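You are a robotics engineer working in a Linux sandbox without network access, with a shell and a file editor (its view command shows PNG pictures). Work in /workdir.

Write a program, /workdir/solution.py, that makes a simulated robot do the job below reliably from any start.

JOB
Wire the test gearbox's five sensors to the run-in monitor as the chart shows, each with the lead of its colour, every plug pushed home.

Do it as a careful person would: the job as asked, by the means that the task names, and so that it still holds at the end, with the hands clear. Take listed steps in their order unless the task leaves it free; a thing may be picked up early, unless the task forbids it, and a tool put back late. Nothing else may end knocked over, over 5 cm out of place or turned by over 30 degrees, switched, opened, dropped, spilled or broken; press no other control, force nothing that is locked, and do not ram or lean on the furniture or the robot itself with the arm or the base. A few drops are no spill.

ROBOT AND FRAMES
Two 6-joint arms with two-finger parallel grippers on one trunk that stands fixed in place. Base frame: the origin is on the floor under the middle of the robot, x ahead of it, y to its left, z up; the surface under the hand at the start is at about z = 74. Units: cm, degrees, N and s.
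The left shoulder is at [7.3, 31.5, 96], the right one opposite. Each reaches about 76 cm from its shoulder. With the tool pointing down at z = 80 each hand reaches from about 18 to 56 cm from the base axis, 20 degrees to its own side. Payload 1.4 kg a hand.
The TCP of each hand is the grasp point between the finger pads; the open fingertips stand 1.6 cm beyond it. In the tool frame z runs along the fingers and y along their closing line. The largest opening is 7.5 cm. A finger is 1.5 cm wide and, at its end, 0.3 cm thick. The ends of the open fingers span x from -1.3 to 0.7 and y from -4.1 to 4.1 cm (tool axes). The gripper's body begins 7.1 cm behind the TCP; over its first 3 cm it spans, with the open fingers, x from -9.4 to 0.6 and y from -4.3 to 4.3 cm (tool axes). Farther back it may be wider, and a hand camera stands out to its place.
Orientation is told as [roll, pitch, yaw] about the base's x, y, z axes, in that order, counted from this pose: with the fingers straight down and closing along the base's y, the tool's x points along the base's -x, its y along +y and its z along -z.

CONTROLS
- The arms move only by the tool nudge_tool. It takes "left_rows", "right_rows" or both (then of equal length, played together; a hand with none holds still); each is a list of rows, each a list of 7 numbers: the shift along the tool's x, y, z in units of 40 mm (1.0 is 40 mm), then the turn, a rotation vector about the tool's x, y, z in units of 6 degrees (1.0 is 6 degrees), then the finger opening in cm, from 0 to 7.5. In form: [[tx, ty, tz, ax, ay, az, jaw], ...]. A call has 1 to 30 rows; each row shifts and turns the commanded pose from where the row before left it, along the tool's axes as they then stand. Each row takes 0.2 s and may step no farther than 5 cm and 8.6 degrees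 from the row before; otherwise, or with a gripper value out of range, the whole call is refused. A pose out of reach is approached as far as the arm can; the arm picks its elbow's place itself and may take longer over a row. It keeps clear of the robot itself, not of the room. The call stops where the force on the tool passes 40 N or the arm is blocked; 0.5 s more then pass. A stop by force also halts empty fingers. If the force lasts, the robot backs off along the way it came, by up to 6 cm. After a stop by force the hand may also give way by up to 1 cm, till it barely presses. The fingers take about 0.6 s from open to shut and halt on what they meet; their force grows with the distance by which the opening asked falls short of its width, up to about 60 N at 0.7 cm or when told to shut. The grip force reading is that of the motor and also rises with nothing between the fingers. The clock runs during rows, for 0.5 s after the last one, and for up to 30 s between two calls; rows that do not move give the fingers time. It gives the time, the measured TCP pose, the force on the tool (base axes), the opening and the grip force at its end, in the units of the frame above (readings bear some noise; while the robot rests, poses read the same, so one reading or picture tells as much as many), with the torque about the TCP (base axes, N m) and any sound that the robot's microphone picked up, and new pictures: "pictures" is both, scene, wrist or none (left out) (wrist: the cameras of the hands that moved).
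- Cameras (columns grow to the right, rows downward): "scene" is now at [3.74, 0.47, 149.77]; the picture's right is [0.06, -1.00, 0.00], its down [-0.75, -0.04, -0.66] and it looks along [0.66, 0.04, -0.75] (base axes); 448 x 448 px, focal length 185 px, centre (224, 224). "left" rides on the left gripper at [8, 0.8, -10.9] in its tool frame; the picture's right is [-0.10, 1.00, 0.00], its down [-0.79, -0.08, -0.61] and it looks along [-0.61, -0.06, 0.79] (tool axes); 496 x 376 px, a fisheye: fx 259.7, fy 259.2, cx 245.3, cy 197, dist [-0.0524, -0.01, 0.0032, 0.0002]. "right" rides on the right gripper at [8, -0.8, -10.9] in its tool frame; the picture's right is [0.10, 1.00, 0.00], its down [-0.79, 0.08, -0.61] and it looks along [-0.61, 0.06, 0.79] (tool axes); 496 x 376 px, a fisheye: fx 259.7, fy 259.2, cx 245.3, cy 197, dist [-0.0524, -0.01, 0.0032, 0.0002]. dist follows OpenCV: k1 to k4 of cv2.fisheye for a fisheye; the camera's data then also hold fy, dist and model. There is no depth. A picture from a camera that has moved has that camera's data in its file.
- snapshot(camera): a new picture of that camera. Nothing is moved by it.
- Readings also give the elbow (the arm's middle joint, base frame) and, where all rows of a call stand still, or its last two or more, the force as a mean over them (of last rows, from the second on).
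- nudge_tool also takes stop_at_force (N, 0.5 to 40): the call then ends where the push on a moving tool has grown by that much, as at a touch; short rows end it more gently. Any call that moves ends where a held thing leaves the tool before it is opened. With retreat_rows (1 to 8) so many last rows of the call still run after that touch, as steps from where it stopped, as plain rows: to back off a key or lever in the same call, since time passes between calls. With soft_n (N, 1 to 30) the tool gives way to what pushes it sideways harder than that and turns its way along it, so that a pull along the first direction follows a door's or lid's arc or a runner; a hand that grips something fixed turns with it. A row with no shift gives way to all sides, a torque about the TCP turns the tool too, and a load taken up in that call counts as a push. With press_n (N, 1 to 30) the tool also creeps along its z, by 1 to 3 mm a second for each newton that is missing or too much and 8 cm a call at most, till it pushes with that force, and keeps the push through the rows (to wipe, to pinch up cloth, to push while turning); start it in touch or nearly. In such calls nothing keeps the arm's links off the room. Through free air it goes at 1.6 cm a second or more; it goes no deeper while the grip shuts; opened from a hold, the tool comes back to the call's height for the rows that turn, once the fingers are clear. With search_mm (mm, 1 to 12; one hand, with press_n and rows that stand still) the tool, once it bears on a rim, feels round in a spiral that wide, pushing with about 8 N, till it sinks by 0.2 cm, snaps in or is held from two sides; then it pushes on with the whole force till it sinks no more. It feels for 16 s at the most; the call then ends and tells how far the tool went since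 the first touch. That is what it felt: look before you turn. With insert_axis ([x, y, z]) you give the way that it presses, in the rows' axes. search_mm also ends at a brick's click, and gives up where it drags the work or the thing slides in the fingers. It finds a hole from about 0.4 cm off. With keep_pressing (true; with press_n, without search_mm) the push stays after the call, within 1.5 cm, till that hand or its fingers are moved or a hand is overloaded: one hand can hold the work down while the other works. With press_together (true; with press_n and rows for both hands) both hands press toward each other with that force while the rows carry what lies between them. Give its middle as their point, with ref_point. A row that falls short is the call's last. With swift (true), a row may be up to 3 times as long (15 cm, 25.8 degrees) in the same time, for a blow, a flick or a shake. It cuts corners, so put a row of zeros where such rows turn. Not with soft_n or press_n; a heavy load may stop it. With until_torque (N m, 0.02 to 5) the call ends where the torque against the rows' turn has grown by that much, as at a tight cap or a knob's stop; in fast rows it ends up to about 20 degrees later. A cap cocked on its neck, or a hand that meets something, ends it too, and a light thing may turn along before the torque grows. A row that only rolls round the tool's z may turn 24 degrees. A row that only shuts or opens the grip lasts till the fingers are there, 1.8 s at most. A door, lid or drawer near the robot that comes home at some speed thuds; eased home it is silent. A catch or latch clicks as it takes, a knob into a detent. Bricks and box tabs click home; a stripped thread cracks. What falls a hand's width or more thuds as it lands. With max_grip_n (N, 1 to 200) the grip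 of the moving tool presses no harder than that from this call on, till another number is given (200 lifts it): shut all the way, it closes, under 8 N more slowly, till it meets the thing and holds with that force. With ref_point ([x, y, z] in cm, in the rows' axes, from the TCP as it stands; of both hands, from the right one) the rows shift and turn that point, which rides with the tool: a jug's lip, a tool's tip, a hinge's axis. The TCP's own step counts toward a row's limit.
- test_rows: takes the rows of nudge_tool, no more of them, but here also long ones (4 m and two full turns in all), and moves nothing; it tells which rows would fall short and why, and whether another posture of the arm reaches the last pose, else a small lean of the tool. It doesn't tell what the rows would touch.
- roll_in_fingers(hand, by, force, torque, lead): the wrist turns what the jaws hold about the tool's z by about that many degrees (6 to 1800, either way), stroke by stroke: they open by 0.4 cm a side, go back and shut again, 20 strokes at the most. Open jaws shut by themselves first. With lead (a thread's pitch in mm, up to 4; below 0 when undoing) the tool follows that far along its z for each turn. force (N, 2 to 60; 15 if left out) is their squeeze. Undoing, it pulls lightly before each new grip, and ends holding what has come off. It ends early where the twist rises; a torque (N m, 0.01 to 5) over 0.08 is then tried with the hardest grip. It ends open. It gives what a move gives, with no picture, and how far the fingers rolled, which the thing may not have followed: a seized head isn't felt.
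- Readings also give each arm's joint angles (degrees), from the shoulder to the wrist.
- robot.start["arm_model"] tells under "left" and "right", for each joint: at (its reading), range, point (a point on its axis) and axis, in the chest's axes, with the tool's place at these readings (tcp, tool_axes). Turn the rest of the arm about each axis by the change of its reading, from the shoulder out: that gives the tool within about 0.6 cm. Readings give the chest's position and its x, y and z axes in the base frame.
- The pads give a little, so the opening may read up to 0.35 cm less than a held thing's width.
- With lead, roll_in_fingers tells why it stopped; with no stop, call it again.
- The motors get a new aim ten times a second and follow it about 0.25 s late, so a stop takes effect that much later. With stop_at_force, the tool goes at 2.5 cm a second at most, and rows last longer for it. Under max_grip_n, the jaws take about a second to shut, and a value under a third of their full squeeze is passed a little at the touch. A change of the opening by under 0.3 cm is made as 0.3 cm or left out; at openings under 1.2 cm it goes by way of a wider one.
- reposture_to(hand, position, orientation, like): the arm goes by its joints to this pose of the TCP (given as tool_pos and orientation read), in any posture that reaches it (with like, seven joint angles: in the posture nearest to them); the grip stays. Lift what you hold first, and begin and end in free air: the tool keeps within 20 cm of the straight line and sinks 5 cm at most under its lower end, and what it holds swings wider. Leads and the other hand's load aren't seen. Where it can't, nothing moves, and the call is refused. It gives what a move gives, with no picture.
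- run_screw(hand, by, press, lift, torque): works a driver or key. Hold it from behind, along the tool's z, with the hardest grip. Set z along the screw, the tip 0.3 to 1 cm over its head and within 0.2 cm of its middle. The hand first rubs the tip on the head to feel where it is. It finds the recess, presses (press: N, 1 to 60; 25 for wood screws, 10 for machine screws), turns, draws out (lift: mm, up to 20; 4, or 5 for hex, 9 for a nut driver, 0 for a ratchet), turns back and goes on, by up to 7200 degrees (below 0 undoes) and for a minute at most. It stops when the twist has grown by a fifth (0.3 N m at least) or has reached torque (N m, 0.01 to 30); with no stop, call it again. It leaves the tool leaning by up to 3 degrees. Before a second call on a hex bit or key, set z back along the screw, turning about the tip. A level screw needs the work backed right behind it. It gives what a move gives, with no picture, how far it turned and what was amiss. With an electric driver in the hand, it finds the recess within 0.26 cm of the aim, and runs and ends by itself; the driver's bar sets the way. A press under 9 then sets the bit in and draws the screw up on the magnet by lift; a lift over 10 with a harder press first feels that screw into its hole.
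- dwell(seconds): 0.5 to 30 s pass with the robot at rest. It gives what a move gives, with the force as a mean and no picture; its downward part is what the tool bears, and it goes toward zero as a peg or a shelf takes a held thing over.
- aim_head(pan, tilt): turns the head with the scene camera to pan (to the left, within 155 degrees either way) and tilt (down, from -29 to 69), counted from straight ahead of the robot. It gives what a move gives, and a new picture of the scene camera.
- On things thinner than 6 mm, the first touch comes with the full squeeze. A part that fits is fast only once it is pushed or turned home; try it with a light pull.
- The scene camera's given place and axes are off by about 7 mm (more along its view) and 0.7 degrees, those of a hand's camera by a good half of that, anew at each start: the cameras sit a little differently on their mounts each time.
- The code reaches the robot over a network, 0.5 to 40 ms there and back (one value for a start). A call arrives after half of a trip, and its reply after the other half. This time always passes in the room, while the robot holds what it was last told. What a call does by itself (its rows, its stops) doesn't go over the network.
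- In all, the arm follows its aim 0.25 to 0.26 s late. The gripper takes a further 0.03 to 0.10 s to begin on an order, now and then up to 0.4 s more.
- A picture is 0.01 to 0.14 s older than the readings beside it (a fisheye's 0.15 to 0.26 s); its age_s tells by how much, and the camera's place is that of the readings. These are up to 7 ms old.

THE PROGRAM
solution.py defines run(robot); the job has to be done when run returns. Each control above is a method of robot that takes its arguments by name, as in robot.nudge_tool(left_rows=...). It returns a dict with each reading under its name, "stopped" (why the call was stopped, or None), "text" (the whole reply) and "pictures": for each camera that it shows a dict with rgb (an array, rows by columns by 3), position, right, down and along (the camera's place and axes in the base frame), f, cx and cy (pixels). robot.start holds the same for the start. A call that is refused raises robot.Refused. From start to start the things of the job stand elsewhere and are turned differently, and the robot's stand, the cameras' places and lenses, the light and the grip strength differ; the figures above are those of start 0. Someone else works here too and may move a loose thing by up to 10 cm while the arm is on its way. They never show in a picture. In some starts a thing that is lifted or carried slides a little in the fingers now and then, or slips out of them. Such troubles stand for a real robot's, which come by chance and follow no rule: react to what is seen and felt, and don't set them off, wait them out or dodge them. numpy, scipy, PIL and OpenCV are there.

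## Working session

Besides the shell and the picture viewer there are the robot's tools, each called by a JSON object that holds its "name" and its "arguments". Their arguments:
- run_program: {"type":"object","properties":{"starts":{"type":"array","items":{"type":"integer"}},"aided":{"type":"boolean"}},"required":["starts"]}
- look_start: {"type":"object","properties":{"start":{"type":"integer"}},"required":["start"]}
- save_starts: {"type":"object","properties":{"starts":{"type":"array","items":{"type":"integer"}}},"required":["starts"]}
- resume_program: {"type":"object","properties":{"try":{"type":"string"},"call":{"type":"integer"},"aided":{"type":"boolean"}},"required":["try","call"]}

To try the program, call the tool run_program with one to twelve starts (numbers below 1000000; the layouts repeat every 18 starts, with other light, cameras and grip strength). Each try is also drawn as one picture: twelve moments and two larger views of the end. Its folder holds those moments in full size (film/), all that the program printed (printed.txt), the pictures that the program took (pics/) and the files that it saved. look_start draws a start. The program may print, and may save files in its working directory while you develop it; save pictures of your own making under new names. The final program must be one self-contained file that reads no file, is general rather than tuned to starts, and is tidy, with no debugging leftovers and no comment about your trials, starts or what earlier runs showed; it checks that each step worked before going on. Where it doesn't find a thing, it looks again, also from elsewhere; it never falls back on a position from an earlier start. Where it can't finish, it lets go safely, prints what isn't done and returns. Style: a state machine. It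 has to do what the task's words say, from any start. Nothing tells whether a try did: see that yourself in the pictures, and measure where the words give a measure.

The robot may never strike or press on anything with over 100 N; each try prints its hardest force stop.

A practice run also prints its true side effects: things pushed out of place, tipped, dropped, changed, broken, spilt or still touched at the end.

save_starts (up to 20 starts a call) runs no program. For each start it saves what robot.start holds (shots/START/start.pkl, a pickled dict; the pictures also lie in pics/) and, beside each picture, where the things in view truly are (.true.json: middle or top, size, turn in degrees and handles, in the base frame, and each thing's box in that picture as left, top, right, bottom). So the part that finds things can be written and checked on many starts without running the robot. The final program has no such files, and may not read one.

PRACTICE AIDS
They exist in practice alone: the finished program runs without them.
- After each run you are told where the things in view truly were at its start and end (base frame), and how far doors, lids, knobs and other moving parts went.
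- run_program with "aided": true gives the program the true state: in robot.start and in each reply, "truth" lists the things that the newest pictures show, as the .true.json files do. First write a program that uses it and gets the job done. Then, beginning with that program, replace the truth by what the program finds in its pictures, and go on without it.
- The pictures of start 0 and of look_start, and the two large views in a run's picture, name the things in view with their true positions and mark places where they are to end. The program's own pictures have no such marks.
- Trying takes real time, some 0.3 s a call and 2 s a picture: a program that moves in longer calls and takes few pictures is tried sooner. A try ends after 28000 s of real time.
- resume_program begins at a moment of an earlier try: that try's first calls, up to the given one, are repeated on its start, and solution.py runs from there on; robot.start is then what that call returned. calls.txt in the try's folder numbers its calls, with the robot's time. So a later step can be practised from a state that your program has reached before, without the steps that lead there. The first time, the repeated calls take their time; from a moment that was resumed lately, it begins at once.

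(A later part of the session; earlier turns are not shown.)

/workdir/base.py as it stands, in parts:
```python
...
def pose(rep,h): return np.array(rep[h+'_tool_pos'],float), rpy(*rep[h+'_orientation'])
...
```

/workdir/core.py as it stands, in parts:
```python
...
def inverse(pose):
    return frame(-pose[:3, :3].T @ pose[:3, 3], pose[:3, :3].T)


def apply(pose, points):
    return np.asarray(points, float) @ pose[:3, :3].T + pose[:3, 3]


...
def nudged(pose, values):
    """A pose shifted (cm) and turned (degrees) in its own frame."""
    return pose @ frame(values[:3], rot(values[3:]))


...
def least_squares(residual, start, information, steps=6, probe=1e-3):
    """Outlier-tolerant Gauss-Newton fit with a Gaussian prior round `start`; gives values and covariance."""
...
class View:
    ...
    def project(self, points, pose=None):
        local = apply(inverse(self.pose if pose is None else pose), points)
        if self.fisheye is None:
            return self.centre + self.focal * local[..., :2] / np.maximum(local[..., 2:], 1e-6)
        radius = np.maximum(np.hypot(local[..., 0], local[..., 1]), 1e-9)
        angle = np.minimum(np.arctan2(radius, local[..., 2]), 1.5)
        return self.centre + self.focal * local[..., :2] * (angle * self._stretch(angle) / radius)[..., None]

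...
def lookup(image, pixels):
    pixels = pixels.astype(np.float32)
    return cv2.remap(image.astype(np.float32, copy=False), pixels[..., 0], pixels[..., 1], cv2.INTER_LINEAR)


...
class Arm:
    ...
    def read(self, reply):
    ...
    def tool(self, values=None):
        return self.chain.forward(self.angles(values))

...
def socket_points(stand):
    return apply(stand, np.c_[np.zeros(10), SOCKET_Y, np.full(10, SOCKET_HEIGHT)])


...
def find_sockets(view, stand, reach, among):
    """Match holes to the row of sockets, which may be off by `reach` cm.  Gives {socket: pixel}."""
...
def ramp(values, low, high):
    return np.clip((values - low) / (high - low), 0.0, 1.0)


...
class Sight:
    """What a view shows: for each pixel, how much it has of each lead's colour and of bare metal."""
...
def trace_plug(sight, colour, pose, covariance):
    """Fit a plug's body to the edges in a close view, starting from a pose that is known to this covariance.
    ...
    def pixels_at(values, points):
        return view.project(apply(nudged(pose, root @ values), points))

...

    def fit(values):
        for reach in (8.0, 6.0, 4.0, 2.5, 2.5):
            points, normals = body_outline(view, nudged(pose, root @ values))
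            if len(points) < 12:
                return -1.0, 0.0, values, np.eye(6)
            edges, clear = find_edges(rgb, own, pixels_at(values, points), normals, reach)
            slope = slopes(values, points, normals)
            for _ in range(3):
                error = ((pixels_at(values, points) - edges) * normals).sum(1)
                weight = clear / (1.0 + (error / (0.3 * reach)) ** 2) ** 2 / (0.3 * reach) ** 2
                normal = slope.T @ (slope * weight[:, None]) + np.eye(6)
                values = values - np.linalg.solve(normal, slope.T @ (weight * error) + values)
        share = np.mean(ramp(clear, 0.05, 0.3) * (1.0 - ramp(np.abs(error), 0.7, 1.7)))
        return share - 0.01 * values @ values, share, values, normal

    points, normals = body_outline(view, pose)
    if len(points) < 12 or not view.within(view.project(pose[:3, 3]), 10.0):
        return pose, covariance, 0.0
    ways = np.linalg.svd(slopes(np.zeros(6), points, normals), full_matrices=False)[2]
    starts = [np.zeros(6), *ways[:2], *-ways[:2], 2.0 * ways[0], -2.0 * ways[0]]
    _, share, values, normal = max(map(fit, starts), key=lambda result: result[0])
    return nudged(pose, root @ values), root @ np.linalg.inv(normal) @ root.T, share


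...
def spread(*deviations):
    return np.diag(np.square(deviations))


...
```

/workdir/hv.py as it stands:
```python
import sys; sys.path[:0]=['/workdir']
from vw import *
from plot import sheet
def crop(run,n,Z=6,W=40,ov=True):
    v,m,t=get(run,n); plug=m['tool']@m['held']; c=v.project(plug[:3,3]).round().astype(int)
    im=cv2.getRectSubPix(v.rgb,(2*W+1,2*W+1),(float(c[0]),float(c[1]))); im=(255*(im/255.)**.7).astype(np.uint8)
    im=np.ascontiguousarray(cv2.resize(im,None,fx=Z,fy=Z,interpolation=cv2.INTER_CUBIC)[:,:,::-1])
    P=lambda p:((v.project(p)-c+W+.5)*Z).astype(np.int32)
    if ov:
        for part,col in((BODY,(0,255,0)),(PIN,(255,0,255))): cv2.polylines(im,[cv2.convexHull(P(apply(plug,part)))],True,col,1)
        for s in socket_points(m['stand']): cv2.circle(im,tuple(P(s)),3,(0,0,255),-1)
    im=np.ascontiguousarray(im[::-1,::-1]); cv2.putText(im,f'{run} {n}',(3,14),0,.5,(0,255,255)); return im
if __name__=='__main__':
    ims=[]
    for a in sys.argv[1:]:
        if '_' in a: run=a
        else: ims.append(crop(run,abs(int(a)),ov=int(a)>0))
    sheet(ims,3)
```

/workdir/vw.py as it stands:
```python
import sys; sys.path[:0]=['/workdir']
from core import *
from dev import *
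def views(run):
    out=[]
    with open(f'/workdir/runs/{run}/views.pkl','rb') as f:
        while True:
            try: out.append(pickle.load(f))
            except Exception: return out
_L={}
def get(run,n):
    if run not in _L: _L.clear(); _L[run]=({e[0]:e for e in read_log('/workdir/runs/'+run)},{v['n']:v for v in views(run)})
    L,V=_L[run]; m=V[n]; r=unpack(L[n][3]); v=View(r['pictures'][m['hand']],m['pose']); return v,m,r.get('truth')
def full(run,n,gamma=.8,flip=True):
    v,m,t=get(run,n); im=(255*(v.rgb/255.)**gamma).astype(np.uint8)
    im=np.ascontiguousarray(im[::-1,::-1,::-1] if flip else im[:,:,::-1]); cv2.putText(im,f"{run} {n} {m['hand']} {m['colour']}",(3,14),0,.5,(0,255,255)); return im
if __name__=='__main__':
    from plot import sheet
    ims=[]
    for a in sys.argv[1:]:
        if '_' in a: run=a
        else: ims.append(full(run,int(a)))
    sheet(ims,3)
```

{"name": "resume_program", "arguments": {"try": "024_start0", "call": 135, "aided": true}}

```text
start 0: the program ran to its end; ended at 628 s after 258 calls; force stops 0; side effects: rig yellow lead a is still touched; picture: runs/029_start0/film.png
truly, at the start (base frame, cm): yellow lead middle [55.6, -32.2, 74.3]; yellow plug middle [37.6, -28.8, 74.7], turned -81.0 degrees; yellow plug middle [38.4, -33.5, 74.7], turned -81.0 degrees; red lead middle [65.4, 47.9, 74.3]; red plug middle [47.8, 51.6, 74.7], turned -94.0 degrees; red plug middle [47.4, 46.8, 74.7], turned -94.0 degrees; blue lead middle [52.2, -49.5, 74.3]; blue plug middle [35.9, -41.8, 74.7], turned -108.0 degrees; blue plug middle [34.4, -46.4, 74.7], turned -108.0 degrees; green lead middle [52.2, 36.1, 74.3]; green plug middle [35.5, 40.1, 74.7], turned -109.0 degrees; green plug middle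 [33.9, 35.6, 74.7], turned -109.0 degrees; white lead middle [54.3, 56.7, 74.3]; white plug middle [36.5, 59.9, 74.7], turned -92.0 degrees; white plug middle [36.3, 55.1, 74.7], turned -92.0 degrees
truly, at the end (base frame, cm): yellow lead middle [37.5, 10.1, 77.2]; yellow plug middle [43.6, -2.6, 78.9], turned 160.0 degrees; yellow plug middle [48.0, 27.8, 79.0], turned -90.0 degrees; red lead middle [65.4, 47.9, 74.3]; red plug middle [47.8, 51.6, 74.7], turned -94.0 degrees; red plug middle [47.4, 46.8, 74.7], turned -94.0 degrees; blue lead middle [52.2, -49.5, 74.3]; blue plug middle [35.9, -41.8, 74.7], turned -108.0 degrees; blue plug middle [34.4, -46.4, 74.7], turned -108.0 degrees; green lead middle [52.2, 36.1, 74.3]; white lead middle [54.3, 56.7, 74.3]; white plug middle [36.5, 59.9, 74.7], turned -92.0 degrees; white plug middle [36.3, 55.1, 74.7], turned -92.0 degrees
393 END None 1 {'yellow': 1, 'red': 0, 'blue': 0, 'green': 0, 'white': 0, None: 0} 393 calls 0 s 10 cpu
```

```bash
cd /workdir && cat runs/029_start0/dev.txt | sed 's/ \[48.0, 27.8, 79.0\][^ ]*//' | cut -c1-150
```

```text
139 held [7,8,6,5,9,4,3] 1.40 0.91 [-0.31  0.02  0.09] 1.61 -2.67 [-0.18 -1.11]  T [42.7, -13.6, 77.9]/-42/89
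140 rehearsed -1.01 [-0.26 -0.07]
141 at mouth 0.12 [0.07 0.09] [-3.1  5.6  0.6]
142 entered 1.64 [0.2 0.2] [-7.4  3.8  1.3]
144 held [4,5,6,8,9] 1.40 0.87 [-0.05  0.01 -0.01] 0.63 1.36 [0.03 0.  ]  T [46.7, -13.4, 79.0]/19/90
144 TRY 7 [0,0] push [46.70,-13.40,79.00] [48.00,27.80,79.00]
145 out 6 -1.94 [ 3.9 -4.5 -0.8]
148 held [4,3,5,6,7,8,9] 1.40 0.88 [-0.03  0.    0.01] 0.36 -2.41 [ 0.15 -1.1 ]  T [43.0, -13.3, 77.9]/37/90
149 rehearsed -0.96 [0.29 0.09]
150 at mouth -0.51 [ 0.3  -0.26] [-4.9  5.   0. ]
151 entered -0.21 [ 0.38 -0.83] [-12.5   5.7   2.1]
153 held [4,3,5,6,7,8,9] 1.40 0.85 [-0.02  0.01 -0.01] 0.51 -0.35 [ 0.41 -1.01]  T [45.0, -12.9, 78.1]/-138/88
154 TRY 7 [0.35,0] aim [43.40,-13.30,78.60] [48.00,27.80,79.00]
157 held [5,6,4,7,3,8,9] 1.40 0.88 [-0.04  0.    0.  ] 0.17 -2.11 [ 0.34 -1.08]  T [43.3, -13.1, 77.9]/67/91
158 rehearsed -0.90 [-0.24  0.08]
159 at mouth -0.32 [-0.64 -0.2 ] [-4.   4.1  1.1]
160 entered -0.04 [-0.56 -0.89] [-11.9   5.4   1.7]
162 held [4,5,6,8,9] 1.40 0.87 [ 0.    0.   -0.01] 0.03 -0.37 [-0.74 -1.11]  T [45.0, -14.0, 78.0]/-132/88
163 TRY 7 [-0.35,0] aim [43.30,-13.40,78.60] [48.00,27.80,79.00]
166 held [3,4,5,6,7,8,9] 1.40 0.88 [-0.02 -0.    0.01] -0.02 -2.21 [ 0.05 -1.18]  T [43.2, -13.3, 77.8]/64/91
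167 rehearsed -0.98 [-0.02  0.41]
168 at mouth -0.19 [0.04 0.11] [-3.4  4.   0.7]
169 entered 1.00 [0.12 0.18] [-9.2  5.1  1.8]
171 held [4,5,6,8,9] 1.40 0.84 [-0.03  0.01 -0.01] 0.47 1.26 [-0.01  0.  ]  T [46.7, -13.4, 79.0]/17/90
171 TRY 7 [0,0.35] push [46.70,-13.40,79.00] [48.00,27.80,79.00]
172 out 6 1.07 [14.6 -6.4 -5.4]
173 out 12 -2.21 [ 3.1 -4.1 -1.1]
176 held [7,8,6,5,9,4,3] 1.40 0.83 [-0.02 -0.    0.01] 1.13 -2.22 [ 0.25 -1.22]  T [43.2, -13.2, 77.8]/30/90
177 rehearsed -1.04 [ 0.12 -0.51]
178 at mouth -0.30 [-0.11 -0.39] [-4.1  4.   0.7]
179 entered -0.04 [-0.06 -1.2 ] [-11.    6.3   1.7]
181 held [4,5,6,7,8,9] 1.40 0.82 [-0.01  0.   -0.  ] 0.08 -0.40 [-0.31 -1.44]  T [45.0, -13.6, 77.7]/-129/88
182 TRY 7 [0,-0.35] aim [43.30,-13.30,78.40] [48.00,27.80,79.00]
185 held [4,3,5,6,7,8,9] 1.40 0.83 [-0.02  0.    0.01] 0.11 -2.32 [ 0.3  -1.21]  T [43.1, -13.1, 77.7]/73/91
186 rehearsed -0.95 [ 0.28 -0.12]
187 at mouth 0.04 [-0.    0.08] [-3.1  4.6  0.4]
188 entered 1.50 [0.12 0.15] [-7.4  3.8  1.5]
190 held [4,5,6,8,9] 1.40 0.82 [-0.02  0.   -0.  ] 0.35 1.28 [-0.03 -0.01]  T [46.8, -13.4, 79.0]/-257/91
190 TRY 7 [0,0] push [46.80,-13.40,79.00] [48.00,27.80,79.00]
191 out 6 -1.81 [ 3.7 -4.1 -1.4]
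195 held [7,6,5,4,3,2] 1.40 0.75 [-0.18 -0.   -0.13] -7.38 -2.29 [-0.02 -0.34]  T [43.4, 11.6, 78.2]/54/91
196 rehearsed -1.00 [ 0.08 -0.02]
197 at mouth -0.60 [ 0.07 -0.46] [-4.2  0.8  0.3]
198 entered 0.83 [ 0.06 -1.07] [-6.2  0.3 -3.8]
200 held [2,1,3,4,5,6] 1.40 0.69 [0.02 0.   0.03] 2.81 0.76 [-0.08 -1.26]  T [46.3, 11.6, 77.8]/-86/81
201 TRY 3 [0,0] aim [43.60,11.80,78.80] [48.00,27.80,79.00]
204 held [3,2,4,1,5,6,7] 1.40 0.70 [0.04 0.   0.13] 6.83 -2.12 [ 0.03 -1.27]  T [43.4, 11.6, 78.0]/-82/84
205 rehearsed -0.99 [ 0.34 -0.14]
206 at mouth -0.62 [ 0.49 -0.37] [-4.8  1.2  1.1]
207 entered 0.47 [ 1.   -1.34] [-4.5 -0.1 -2.2]
209 held [4,5,2,6,1] 1.40 0.71 [-0.01 -0.01 -0.18] -8.09 0.37 [ 1.   -1.03]  T [46.0, 12.7, 77.6]/-91/86
210 TRY 3 [0.35,0] aim [43.60,11.80,78.90] [48.00,27.80,79.00]
213 held [3,2,4,5,6,7] 1.40 0.76 [-0.02 -0.01 -0.13] -6.89 -2.15 [ 0.06 -0.33]  T [43.5, 11.7, 78.2]/17/90
214 rehearsed -0.93 [-0.21 -0.04]
215 at mouth -0.59 [-0.33 -0.45] [-4.   0.8  1.5]
216 entered 0.83 [-0.21 -1.08] [-5.2 -0.3 -2.6]
218 held [2,1,3,4,5,6] 1.40 0.70 [ 0.02 -0.    0.02] 2.41 0.78 [-0.3  -1.24]  T [46.3, 11.4, 77.8]/-86/81
219 TRY 3 [-0.35,0] aim [43.60,11.90,78.80] [48.00,27.80,79.00]
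222 held [2,1,3,4,5,6,7] 1.40 0.74 [0.05 0.   0.12] 6.98 -2.16 [ 0.1  -1.26]  T [43.4, 11.7, 78.0]/-83/83
223 rehearsed -0.99 [0.12 0.36]
224 at mouth -0.22 [-0.1  0.1] [-3.1  1.2 -0.4]
225 entered 1.24 [-0.01  0.13] [-9.4  1.   1.1]
227 held [4,5,2,6] 1.40 0.73 [ 0.02 -0.01  0.03] 1.75 1.17 [-0.07  0.  ]  T [46.8, 11.6, 79.0]/-50/89
227 TRY 3 [0,0.35] push [46.80,11.60,79.00] [48.00,27.80,79.00]
228 out 6 -2.06 [ 2.1 -1.4 -1.3]
231 held [2,3,4,5,6,7] 1.40 0.75 [-0.02 -0.   -0.14] -7.34 -2.19 [ 0.16 -0.42]  T [43.4, 11.8, 78.1]/31/91
232 rehearsed -0.98 [ 0.09 -0.33]
233 at mouth -0.63 [ 0.   -0.67] [-3.9  1.8  1.5]
234 entered 1.24 [-0.04 -1.1 ] [-4.7  1.2 -1.7]
236 held [1,2,3,4,5,6] 1.40 0.71 [0.01 0.   0.06] 4.02 1.22 [-0.05 -1.31]  T [46.8, 11.6, 77.7]/-83/81
237 TRY 3 [0,-0.35] aim [43.60,12.00,78.70] [48.00,27.80,79.00]
240 held [5,6,4,7,3,2,1] 1.40 0.66 [0.04 0.01 0.14] 7.35 -2.01 [ 0.09 -1.26]  T [43.5, 11.7, 78.0]/-82/83
241 rehearsed -1.13 [ 0.33 -0.17]
242 at mouth -0.13 [-0.28  0.04] [-3.4  1.4  0.8]
243 entered 1.21 [-0.1   0.09] [-9.9  1.5  2.9]
245 held [4,5,2,6] 1.40 0.72 [ 0.01 -0.    0.03] 1.73 1.16 [-0.06 -0.03]  T [46.8, 11.6, 79.0]/-61/89
245 TRY 3 [0,0] push [46.80,11.60,79.00] [48.00,27.80,79.00]
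246 out 6 -2.09 [ 3.4 -1.5 -1.8]
250 held [5,6,7] 1.40 0.83 [ 0.08  0.   -0.01] 0.05 -2.21 [ 0.63 -1.94]  T [43.3, -23.1, 77.0]/0/90
253 held [5,6,7] 1.40 0.82 [ 0.    0.01 -0.01] -0.31 -2.01 [ 0.53 -1.77]  T [43.4, -23.3, 77.2]/1/90
256 held [7,6,5] 1.40 0.82 [ 0.02 -0.    0.  ] 0.28 -2.03 [ 0.49 -2.21]  T [43.3, -23.4, 76.7]/1/90
257 rehearsed -0.80 [ 0.46 -0.19]
258 at mouth -0.21 [-0.12 -0.01] [-4.9  7.7  1.4]
259 entered 0.14 [0.08 0.09] [-13.   10.5   4.5]
261 held [5,6,7,8] 1.40 0.74 [-0.01  0.   -0.  ] 0.52 -0.12 [-0.01 -0.13]  T [45.2, -23.8, 78.9]/-4/89
262 TRY 9 [0,0] aim [42.90,-23.60,78.20] [48.00,27.80,79.00]
265 held [5,6,7] 1.40 0.83 [-0.    0.   -0.01] -0.55 -2.41 [ 0.51 -1.44]  T [43.0, -23.3, 77.5]/1/90
268 held [7,6,5] 1.40 0.82 [-0. -0.  0.] 0.41 -2.33 [ 0.33 -2.  ]  T [43.0, -23.5, 77.0]/0/90
271 held [6,5,7] 1.40 0.82 [0. 0. 0.] 0.07 -2.25 [ 0.34 -2.14]  T [43.1, -23.5, 76.8]/1/90
272 rehearsed -1.02 [ 0.76 -0.15]
273 at mouth -0.12 [0.09 0.02] [-4.4  6.7  1.3]
274 entered 1.17 [0.25 0.21] [-9.4  8.6  2.5]
276 held [5,6,7,8] 1.40 0.82 [-0.   -0.   -0.01] 1.00 0.99 [ 0.07 -0.02]  T [46.4, -23.8, 79.0]/0/90
276 TRY 9 [0.35,0] push [46.40,-23.80,79.00] [48.00,27.80,79.00]
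277 out 6 -2.51 [ 3.3 -5.6 -1.3]
280 held [5,6,7] 1.40 0.82 [-0.    0.   -0.01] -0.37 -2.34 [ 0.47 -1.39]  T [43.1, -23.3, 77.6]/0/90
283 held [7,6,5] 1.40 0.82 [ 0.   -0.    0.01] 0.18 -2.27 [ 0.35 -1.83]  T [43.1, -23.5, 77.2]/0/90
286 held [7,6,5] 1.40 0.80 [-0.02 -0.   -0.05] -2.92 -2.25 [ 0.48 -2.04]  T [43.2, -23.4, 76.8]/1/90
287 rehearsed -0.92 [-0.07 -0.09]
288 at mouth -0.26 [-0.49 -0.14] [-3.6  6.8  0. ]
289 entered 0.09 [-0.58 -0.76] [-9.8  5.2  3.1]
291 held [5,6,7,8,9] 1.40 0.77 [ 0.   -0.    0.06] 3.10 -0.34 [-0.85 -1.19]  T [45.0, -24.5, 78.0]/-17/85
292 TRY 9 [-0.35,0] aim [43.00,-23.70,78.10] [48.00,27.80,79.00]
295 held [5,6,7] 1.40 0.83 [0.02 0.   0.05] 3.04 -2.38 [ 0.42 -1.73]  T [43.0, -23.3, 77.4]/-8/87
298 held [7,6,5] 1.40 0.82 [-0.    0.    0.01] 0.07 -2.02 [ 0.39 -1.86]  T [43.1, -23.5, 77.0]/1/90
301 held [7,6,5] 1.40 0.84 [-0.   -0.   -0.04] -1.66 -2.08 [ 0.51 -2.42]  T [43.2, -23.4, 76.5]/1/90
302 rehearsed -1.03 [0.28 0.18]
303 at mouth -0.25 [-0.13  0.21] [-4.6  6.8  0.9]
304 entered 0.18 [0.11 0.28] [-11.1   5.6   3.6]
306 held [5,6,7,8] 1.40 0.73 [-0.01  0.    0.03] 2.20 -0.12 [-0.08 -0.06]  T [45.2, -23.8, 79.1]/-11/87
307 TRY 9 [0,0.35] aim [43.20,-23.70,78.30] [48.00,27.80,79.00]
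310 held [6,5,7] 1.40 0.85 [0.01 0.   0.03] 1.43 -2.25 [ 0.45 -1.66]  T [43.2, -23.4, 77.4]/-4/88
313 held [5,6,7] 1.40 0.83 [ 0. -0. -0.] -0.14 -2.06 [ 0.47 -1.67]  T [43.1, -23.5, 77.2]/1/90
316 held [6,5,7] 1.40 0.81 [ 0.    0.   -0.02] -0.88 -2.08 [ 0.3  -2.08]  T [43.1, -23.6, 76.8]/1/90
317 rehearsed -0.86 [ 0.2  -0.58]
318 at mouth -0.34 [-0.17 -0.47] [-5.3  6.7  0.7]
319 entered 0.01 [ 0.01 -0.98] [-12.5   8.    2.7]
321 held [5,6,7,8,9] 1.40 0.79 [-0.   -0.    0.02] 1.30 -0.32 [-0.16 -1.33]  T [45.0, -23.9, 77.8]/-12/87
322 TRY 9 [0,-0.35] aim [43.00,-23.60,78.10] [48.00,27.80,79.00]
325 held [5,6,7] 1.40 0.84 [ 0.   -0.    0.02] 0.84 -2.30 [ 0.33 -1.6 ]  T [43.1, -23.4, 77.4]/-3/89
328 held [7,6,5] 1.40 0.84 [ 0. -0. -0.] -0.04 -2.06 [ 0.42 -1.66]  T [43.2, -23.5, 77.3]/1/90
331 held [6,5,7] 1.40 0.82 [ 0.    0.   -0.02] -0.87 -2.13 [ 0.41 -2.23]  T [43.2, -23.5, 76.7]/0/90
332 rehearsed -0.97 [ 0.36 -0.18]
333 at mouth -0.26 [-0.07 -0.01] [-4.7  6.8  1.8]
334 entered 0.15 [0.05 0.19] [-13.2   9.9   5.1]
336 held [5,6,7,8] 1.40 0.78 [-0.01  0.    0.02] 1.86 -0.11 [-0.08 -0.07]  T [45.2, -23.9, 79.1]/-9/88
337 TRY 9 [0,0] aim [42.90,-23.70,78.30] [48.00,27.80,79.00]
341 held [9,8,7,6,5,4,3,2,1] 1.40 0.76 [-0.02 -0.01  0.03] 1.92 -2.27 [ 0.12 -0.92]  T [43.2, -2.9, 78.1]/-24/89
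342 rehearsed -1.34 [-0.01 -0.25]
343 at mouth -0.20 [0.02 0.03] [-3.6  3.   0.6]
344 entered 0.91 [0.13 0.05] [-8.6  3.2  2.5]
346 held [2,3,4,6,7,8,9] 1.40 0.73 [-0.01  0.   -0.02] -1.06 0.73 [-0.03  0.04]  T [46.2, -3.0, 79.0]/-149/90
346 TRY 5 [0,0] push [46.20,-3.00,79.00] [48.00,27.80,79.00]
347 out 6 -2.17 [ 3.6 -2.3 -0.7]
350 held [1,2,3,4,5,6,7,8,9] 1.40 0.76 [-0.01  0.    0.01] -0.11 -2.03 [-0.28 -0.52]  T [43.4, -3.3, 78.4]/53/92
351 rehearsed -1.10 [ 0.44 -0.04]
352 at mouth -0.34 [0.04 0.01] [-3.   1.8  0.7]
353 entered 1.26 [0.07 0.09] [-6.   1.3  0.4]
355 held [4,3,2,6,7,8,9] 1.40 0.74 [ 0.   -0.   -0.01] 0.24 1.20 [-0.02 -0.  ]  T [46.7, -3.0, 79.0]/24/90
355 TRY 5 [0.35,0] push [46.70,-3.00,79.00] [48.00,27.80,79.00]
356 out 6 -2.14 [ 2.3 -2.8 -2.9]
359 held [8,7,9,6,5,4,3,2,1] 1.40 0.77 [ 0.   -0.   -0.01] 0.42 -2.25 [ 0.17 -0.91]  T [43.2, -2.9, 78.1]/62/92
360 rehearsed -1.16 [-0.26  0.03]
361 at mouth -0.39 [-0.17 -0.07] [-5.1  3.1  2.2]
362 entered 1.32 [0.02 0.09] [-9.5  4.7  2.3]
364 held [3,2,4,6,7,8,9] 1.40 0.76 [-0.01  0.    0.  ] -0.14 1.23 [-0.04 -0.01]  T [46.7, -3.0, 79.0]/-231/91
364 TRY 5 [-0.35,0] push [46.70,-3.00,79.00] [48.00,27.80,79.00]
365 out 6 0.93 [19.3 -5.8 -9.5]
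366 out 12 -2.12 [ 2.1 -2.8 -1.3]
369 held [9,8,7,6,5,4,3,2,1] 1.40 0.72 [-0.03 -0.   -0.14] -4.67 -2.18 [-0.   -0.78]  T [43.3, -3.0, 77.9]/-40/89
370 rehearsed -1.14 [0.04 0.36]
371 at mouth -0.21 [-0.    0.39] [-2.5  2.2 -0.1]
372 entered 0.48 [0.07 0.38] [-11.4   3.7   3.7]
374 held [3,2,4,6,7,8,9] 1.40 0.71 [-0.03 -0.   -0.02] -1.32 0.29 [-0.06  0.45]  T [45.8, -3.0, 79.3]/-96/83
375 TRY 5 [0,0.35] aim [43.50,-2.70,78.60] [48.00,27.80,79.00]
378 held [1,2,3,5,6,7,8,9] 1.40 0.73 [-0.02 -0.    0.  ] -0.35 -2.22 [ 0.13 -0.91]  T [43.3, -2.9, 78.0]/-84/84
379 rehearsed -0.96 [ 0.03 -0.26]
380 at mouth -0.52 [ 0.04 -0.64] [-5.1  2.4  1. ]
381 entered -0.27 [ 0.27 -1.39] [-11.4   3.6   2.8]
383 held [3,2,4,5,6,7,8,9] 1.40 0.69 [-0.03 -0.01 -0.01] -0.11 -0.46 [ 0.14 -1.42]  T [45.1, -2.7, 77.6]/-99/81
384 TRY 5 [0,-0.35] aim [43.50,-2.60,78.80] [48.00,27.80,79.00]
387 held [5,6,7,3,8,2,9,1] 1.40 0.71 [ 0.02 -0.    0.12] 6.56 -2.31 [ 0.21 -1.29]  T [43.2, -2.8, 78.0]/-83/84
388 rehearsed -0.90 [ 0.3  -0.04]
389 at mouth -0.16 [-0.19  0.  ] [-2.4  2.9  1.5]
390 entered 1.26 [-0.08  0.05] [-6.8  2.2  1.2]
392 held [2,3,4,6,7,8,9] 1.40 0.71 [-0.03 -0.   -0.09] -4.81 1.19 [-0.07  0.21]  T [46.8, -3.0, 79.0]/-221/90
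392 TRY 5 [0,0] push [46.80,-3.00,79.00] [48.00,27.80,79.00]
393 out 6 -2.03 [ 1.7 -2.7 -1.4]
393 !! END None 1 {'yellow': 1, 'red': 0, 'blue': 0, 'green': 0, 'white': 0, None: 0} 393 calls 0 s 10 cpu
```

```bash
cd /workdir && python hv.py 029_start0 195 198 204 213 250 256 2>&1 | tail -1; python hv.py 029_start0 195 200 204 213 250 256
```

```text
KeyError: 198
```

View /workdir/v/m.png

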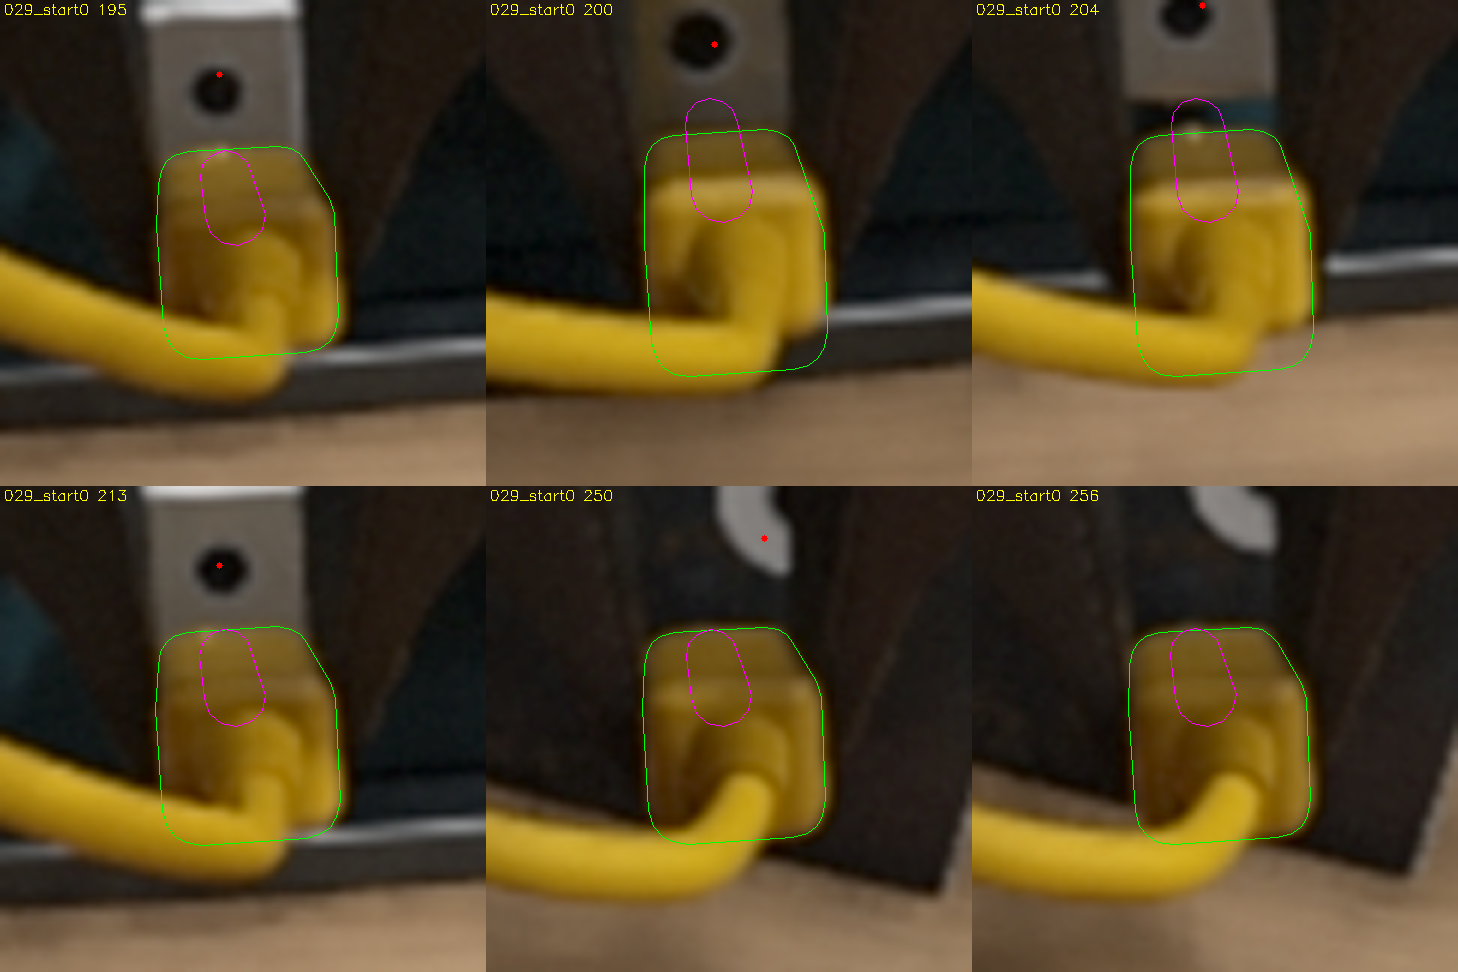

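```bash
cd /workdir && python - <<'E'
def sub(p,pairs):
    s=open(p).read()
    for a,b in pairs:
        assert s.count(a)==1,(p,a,s.count(a))
        s=s.replace(a,b)
    open(p,'w').write(s)
sub('src/d_plugs.py',[('''    def fit(values):
        for reach in (8.0, 6.0, 4.0, 2.5, 2.5):
''','''    def fit(values, reaches):
        for reach in reaches:
'''),
('''        return share - 0.01 * values @ values, share, values, normal
''','''        bare = np.mean(1.0 - ramp(lookup(own, (pixels_at(values, points) - 2.0 * normals)[None]), 0.1, 0.5))
        return share - bare - 0.015 * values @ values, share, values, normal
'''),
('''    _, share, values, normal = max(map(fit, starts), key=lambda result: result[0])
''','''    results = [fit(start, (8.0, 6.0, 4.0, 2.5, 2.5)) for start in starts] + [fit(np.zeros(6), (3.0, 2.5, 2.5))]
    _, share, values, normal = max(results, key=lambda result: result[0])
''')])
E
cp core.py /tmp/core_old.py; ./build.sh
cat > ev1.py <<'E'
import sys; sys.path[:0]=['/workdir','/tmp']
from vw import *
import core, core_old
rng=np.random.default_rng(0); R=[]
for run in ('029_start0','024_start0','024_start1','024_start2'):
    V=[v for v in views(run) if v['caller']=='look_at_held']
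    if run[:3]=='029': V=V[::2]
    for m in V:
        v,m,t=get(run,m['n'])
        # refine the camera pose by the holes
        found=find_sockets(v,m['stand'],1.0,[s for s in range(10) if s not in m['filled']])
        if len(found)<2: continue
        P=socket_points(m['stand'])[list(found)]; px=np.array(list(found.values()))
        x,_=least_squares(lambda x:(v.project(P,nudged(m['pose'],x))-px).ravel()/.3,np.zeros(6),np.linalg.inv(spread(.3,.3,.3,.5,.5,.5)))
        v.pose=nudged(m['pose'],x); tool=v.pose@inverse(m['pose'])@m['tool']
        prior=tool@m['held']
        T=[q for q in t if q['name']==m['colour']+' plug']
        if not T: continue
        q=min(T,key=lambda q:np.linalg.norm(np.array(q['centre'])-prior[:3,3]))
        if np.linalg.norm(np.array(q['centre'])-prior[:3,3])>4: continue
        tip=q['centre'][2]+4.6*np.sin(np.radians(q['tilt']-90))
        # a prior that is right up to noise
        pitch=np.degrees(np.arcsin(prior[2,0])); good=nudged(prior,[0,0,0,0,pitch-(q['tilt']-90),0]); good[2,3]=q['centre'][2]
        s=Sight(v); row=[]
        noisy=nudged(good,rng.normal(size=6)*[.15,.02,.1,0,2,0])
        for mod in (core_old,core):
            p,_,share=mod.trace_plug(s,m['colour'],noisy,spread(0.4,0.06,0.3,0.7,7.0,0.7))
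            row+=[apply(p,[4.6,0,0])[2]-tip,share]
        R.append(row)
        if max(abs(row[0]),abs(row[2]))>.2: print(run,m['n'],m['colour'],np.round(row,2),q['tilt'])
R=np.array(R); print(len(R),R.mean(0),np.median(np.abs(R),0),R.std(0))
E
python ev1.py
```

```text
029_start0 195 yellow [ 0.39  0.74 -0.11  0.72] 91
029_start0 213 yellow [ 0.46  0.76 -0.03  0.73] 90
029_start0 222 yellow [0.3  0.75 0.3  0.75] 83
029_start0 231 yellow [ 0.38  0.75 -0.12  0.73] 91
029_start0 240 yellow [0.29 0.72 0.29 0.72] 83
029_start0 256 yellow [0.25 0.8  0.25 0.8 ] 90
029_start0 316 yellow [0.2 0.8 0.2 0.8] 90
029_start0 369 yellow [ 0.38  0.73 -0.04  0.7 ] 89
029_start0 378 yellow [0.55 0.73 0.15 0.72] 84
024_start0 331 white [ 0.43  0.63 -0.5   0.59] 91
024_start0 335 white [0.7  0.71 0.7  0.71] 92
024_start0 495 white [0.4 0.8 0.4 0.8] 91
024_start0 646 green [-0.29  0.6  -0.29  0.6 ] 101
024_start0 728 green [0.21 0.64 0.21 0.64] 87
024_start0 760 green [-0.63  0.92 -0.63  0.92] 110
024_start0 764 green [-0.37  0.88 -0.37  0.88] 102
024_start0 882 red [0.24 0.8  0.24 0.8 ] 86
024_start1 170 yellow [-0.32  0.91 -0.32  0.91] 103
024_start1 223 yellow [-0.7   0.55 -0.7   0.55] 89
024_start1 233 yellow [-0.64  0.55 -0.64  0.55] 89
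024_start1 237 yellow [-0.63  0.57 -0.63  0.57] 88
024_start1 245 yellow [-0.62  0.56 -0.62  0.56] 84
024_start1 249 yellow [0.27 0.5  0.21 0.52] 88
024_start1 277 yellow [0.23 0.82 0.23 0.82] 87
024_start1 419 white [-0.41  0.93 -0.47  0.92] 104
024_start1 433 white [-0.26  0.77 -0.26  0.77] 97
024_start1 643 white [ 0.08  0.68 -0.53  0.64] 91
024_start1 830 green [-0.24  0.66 -0.24  0.66] 96
024_start1 847 green [-0.05  0.67 -1.52  0.69] 91
024_start2 228 white [ 0.01  0.69 -0.22  0.64] 91
024_start2 542 green [0.22 0.76 0.22 0.76] 86
103 [ 0.03  0.75 -0.02  0.75] [0.09 0.77 0.11 0.77] [0.23 0.11 0.27 0.12]
```

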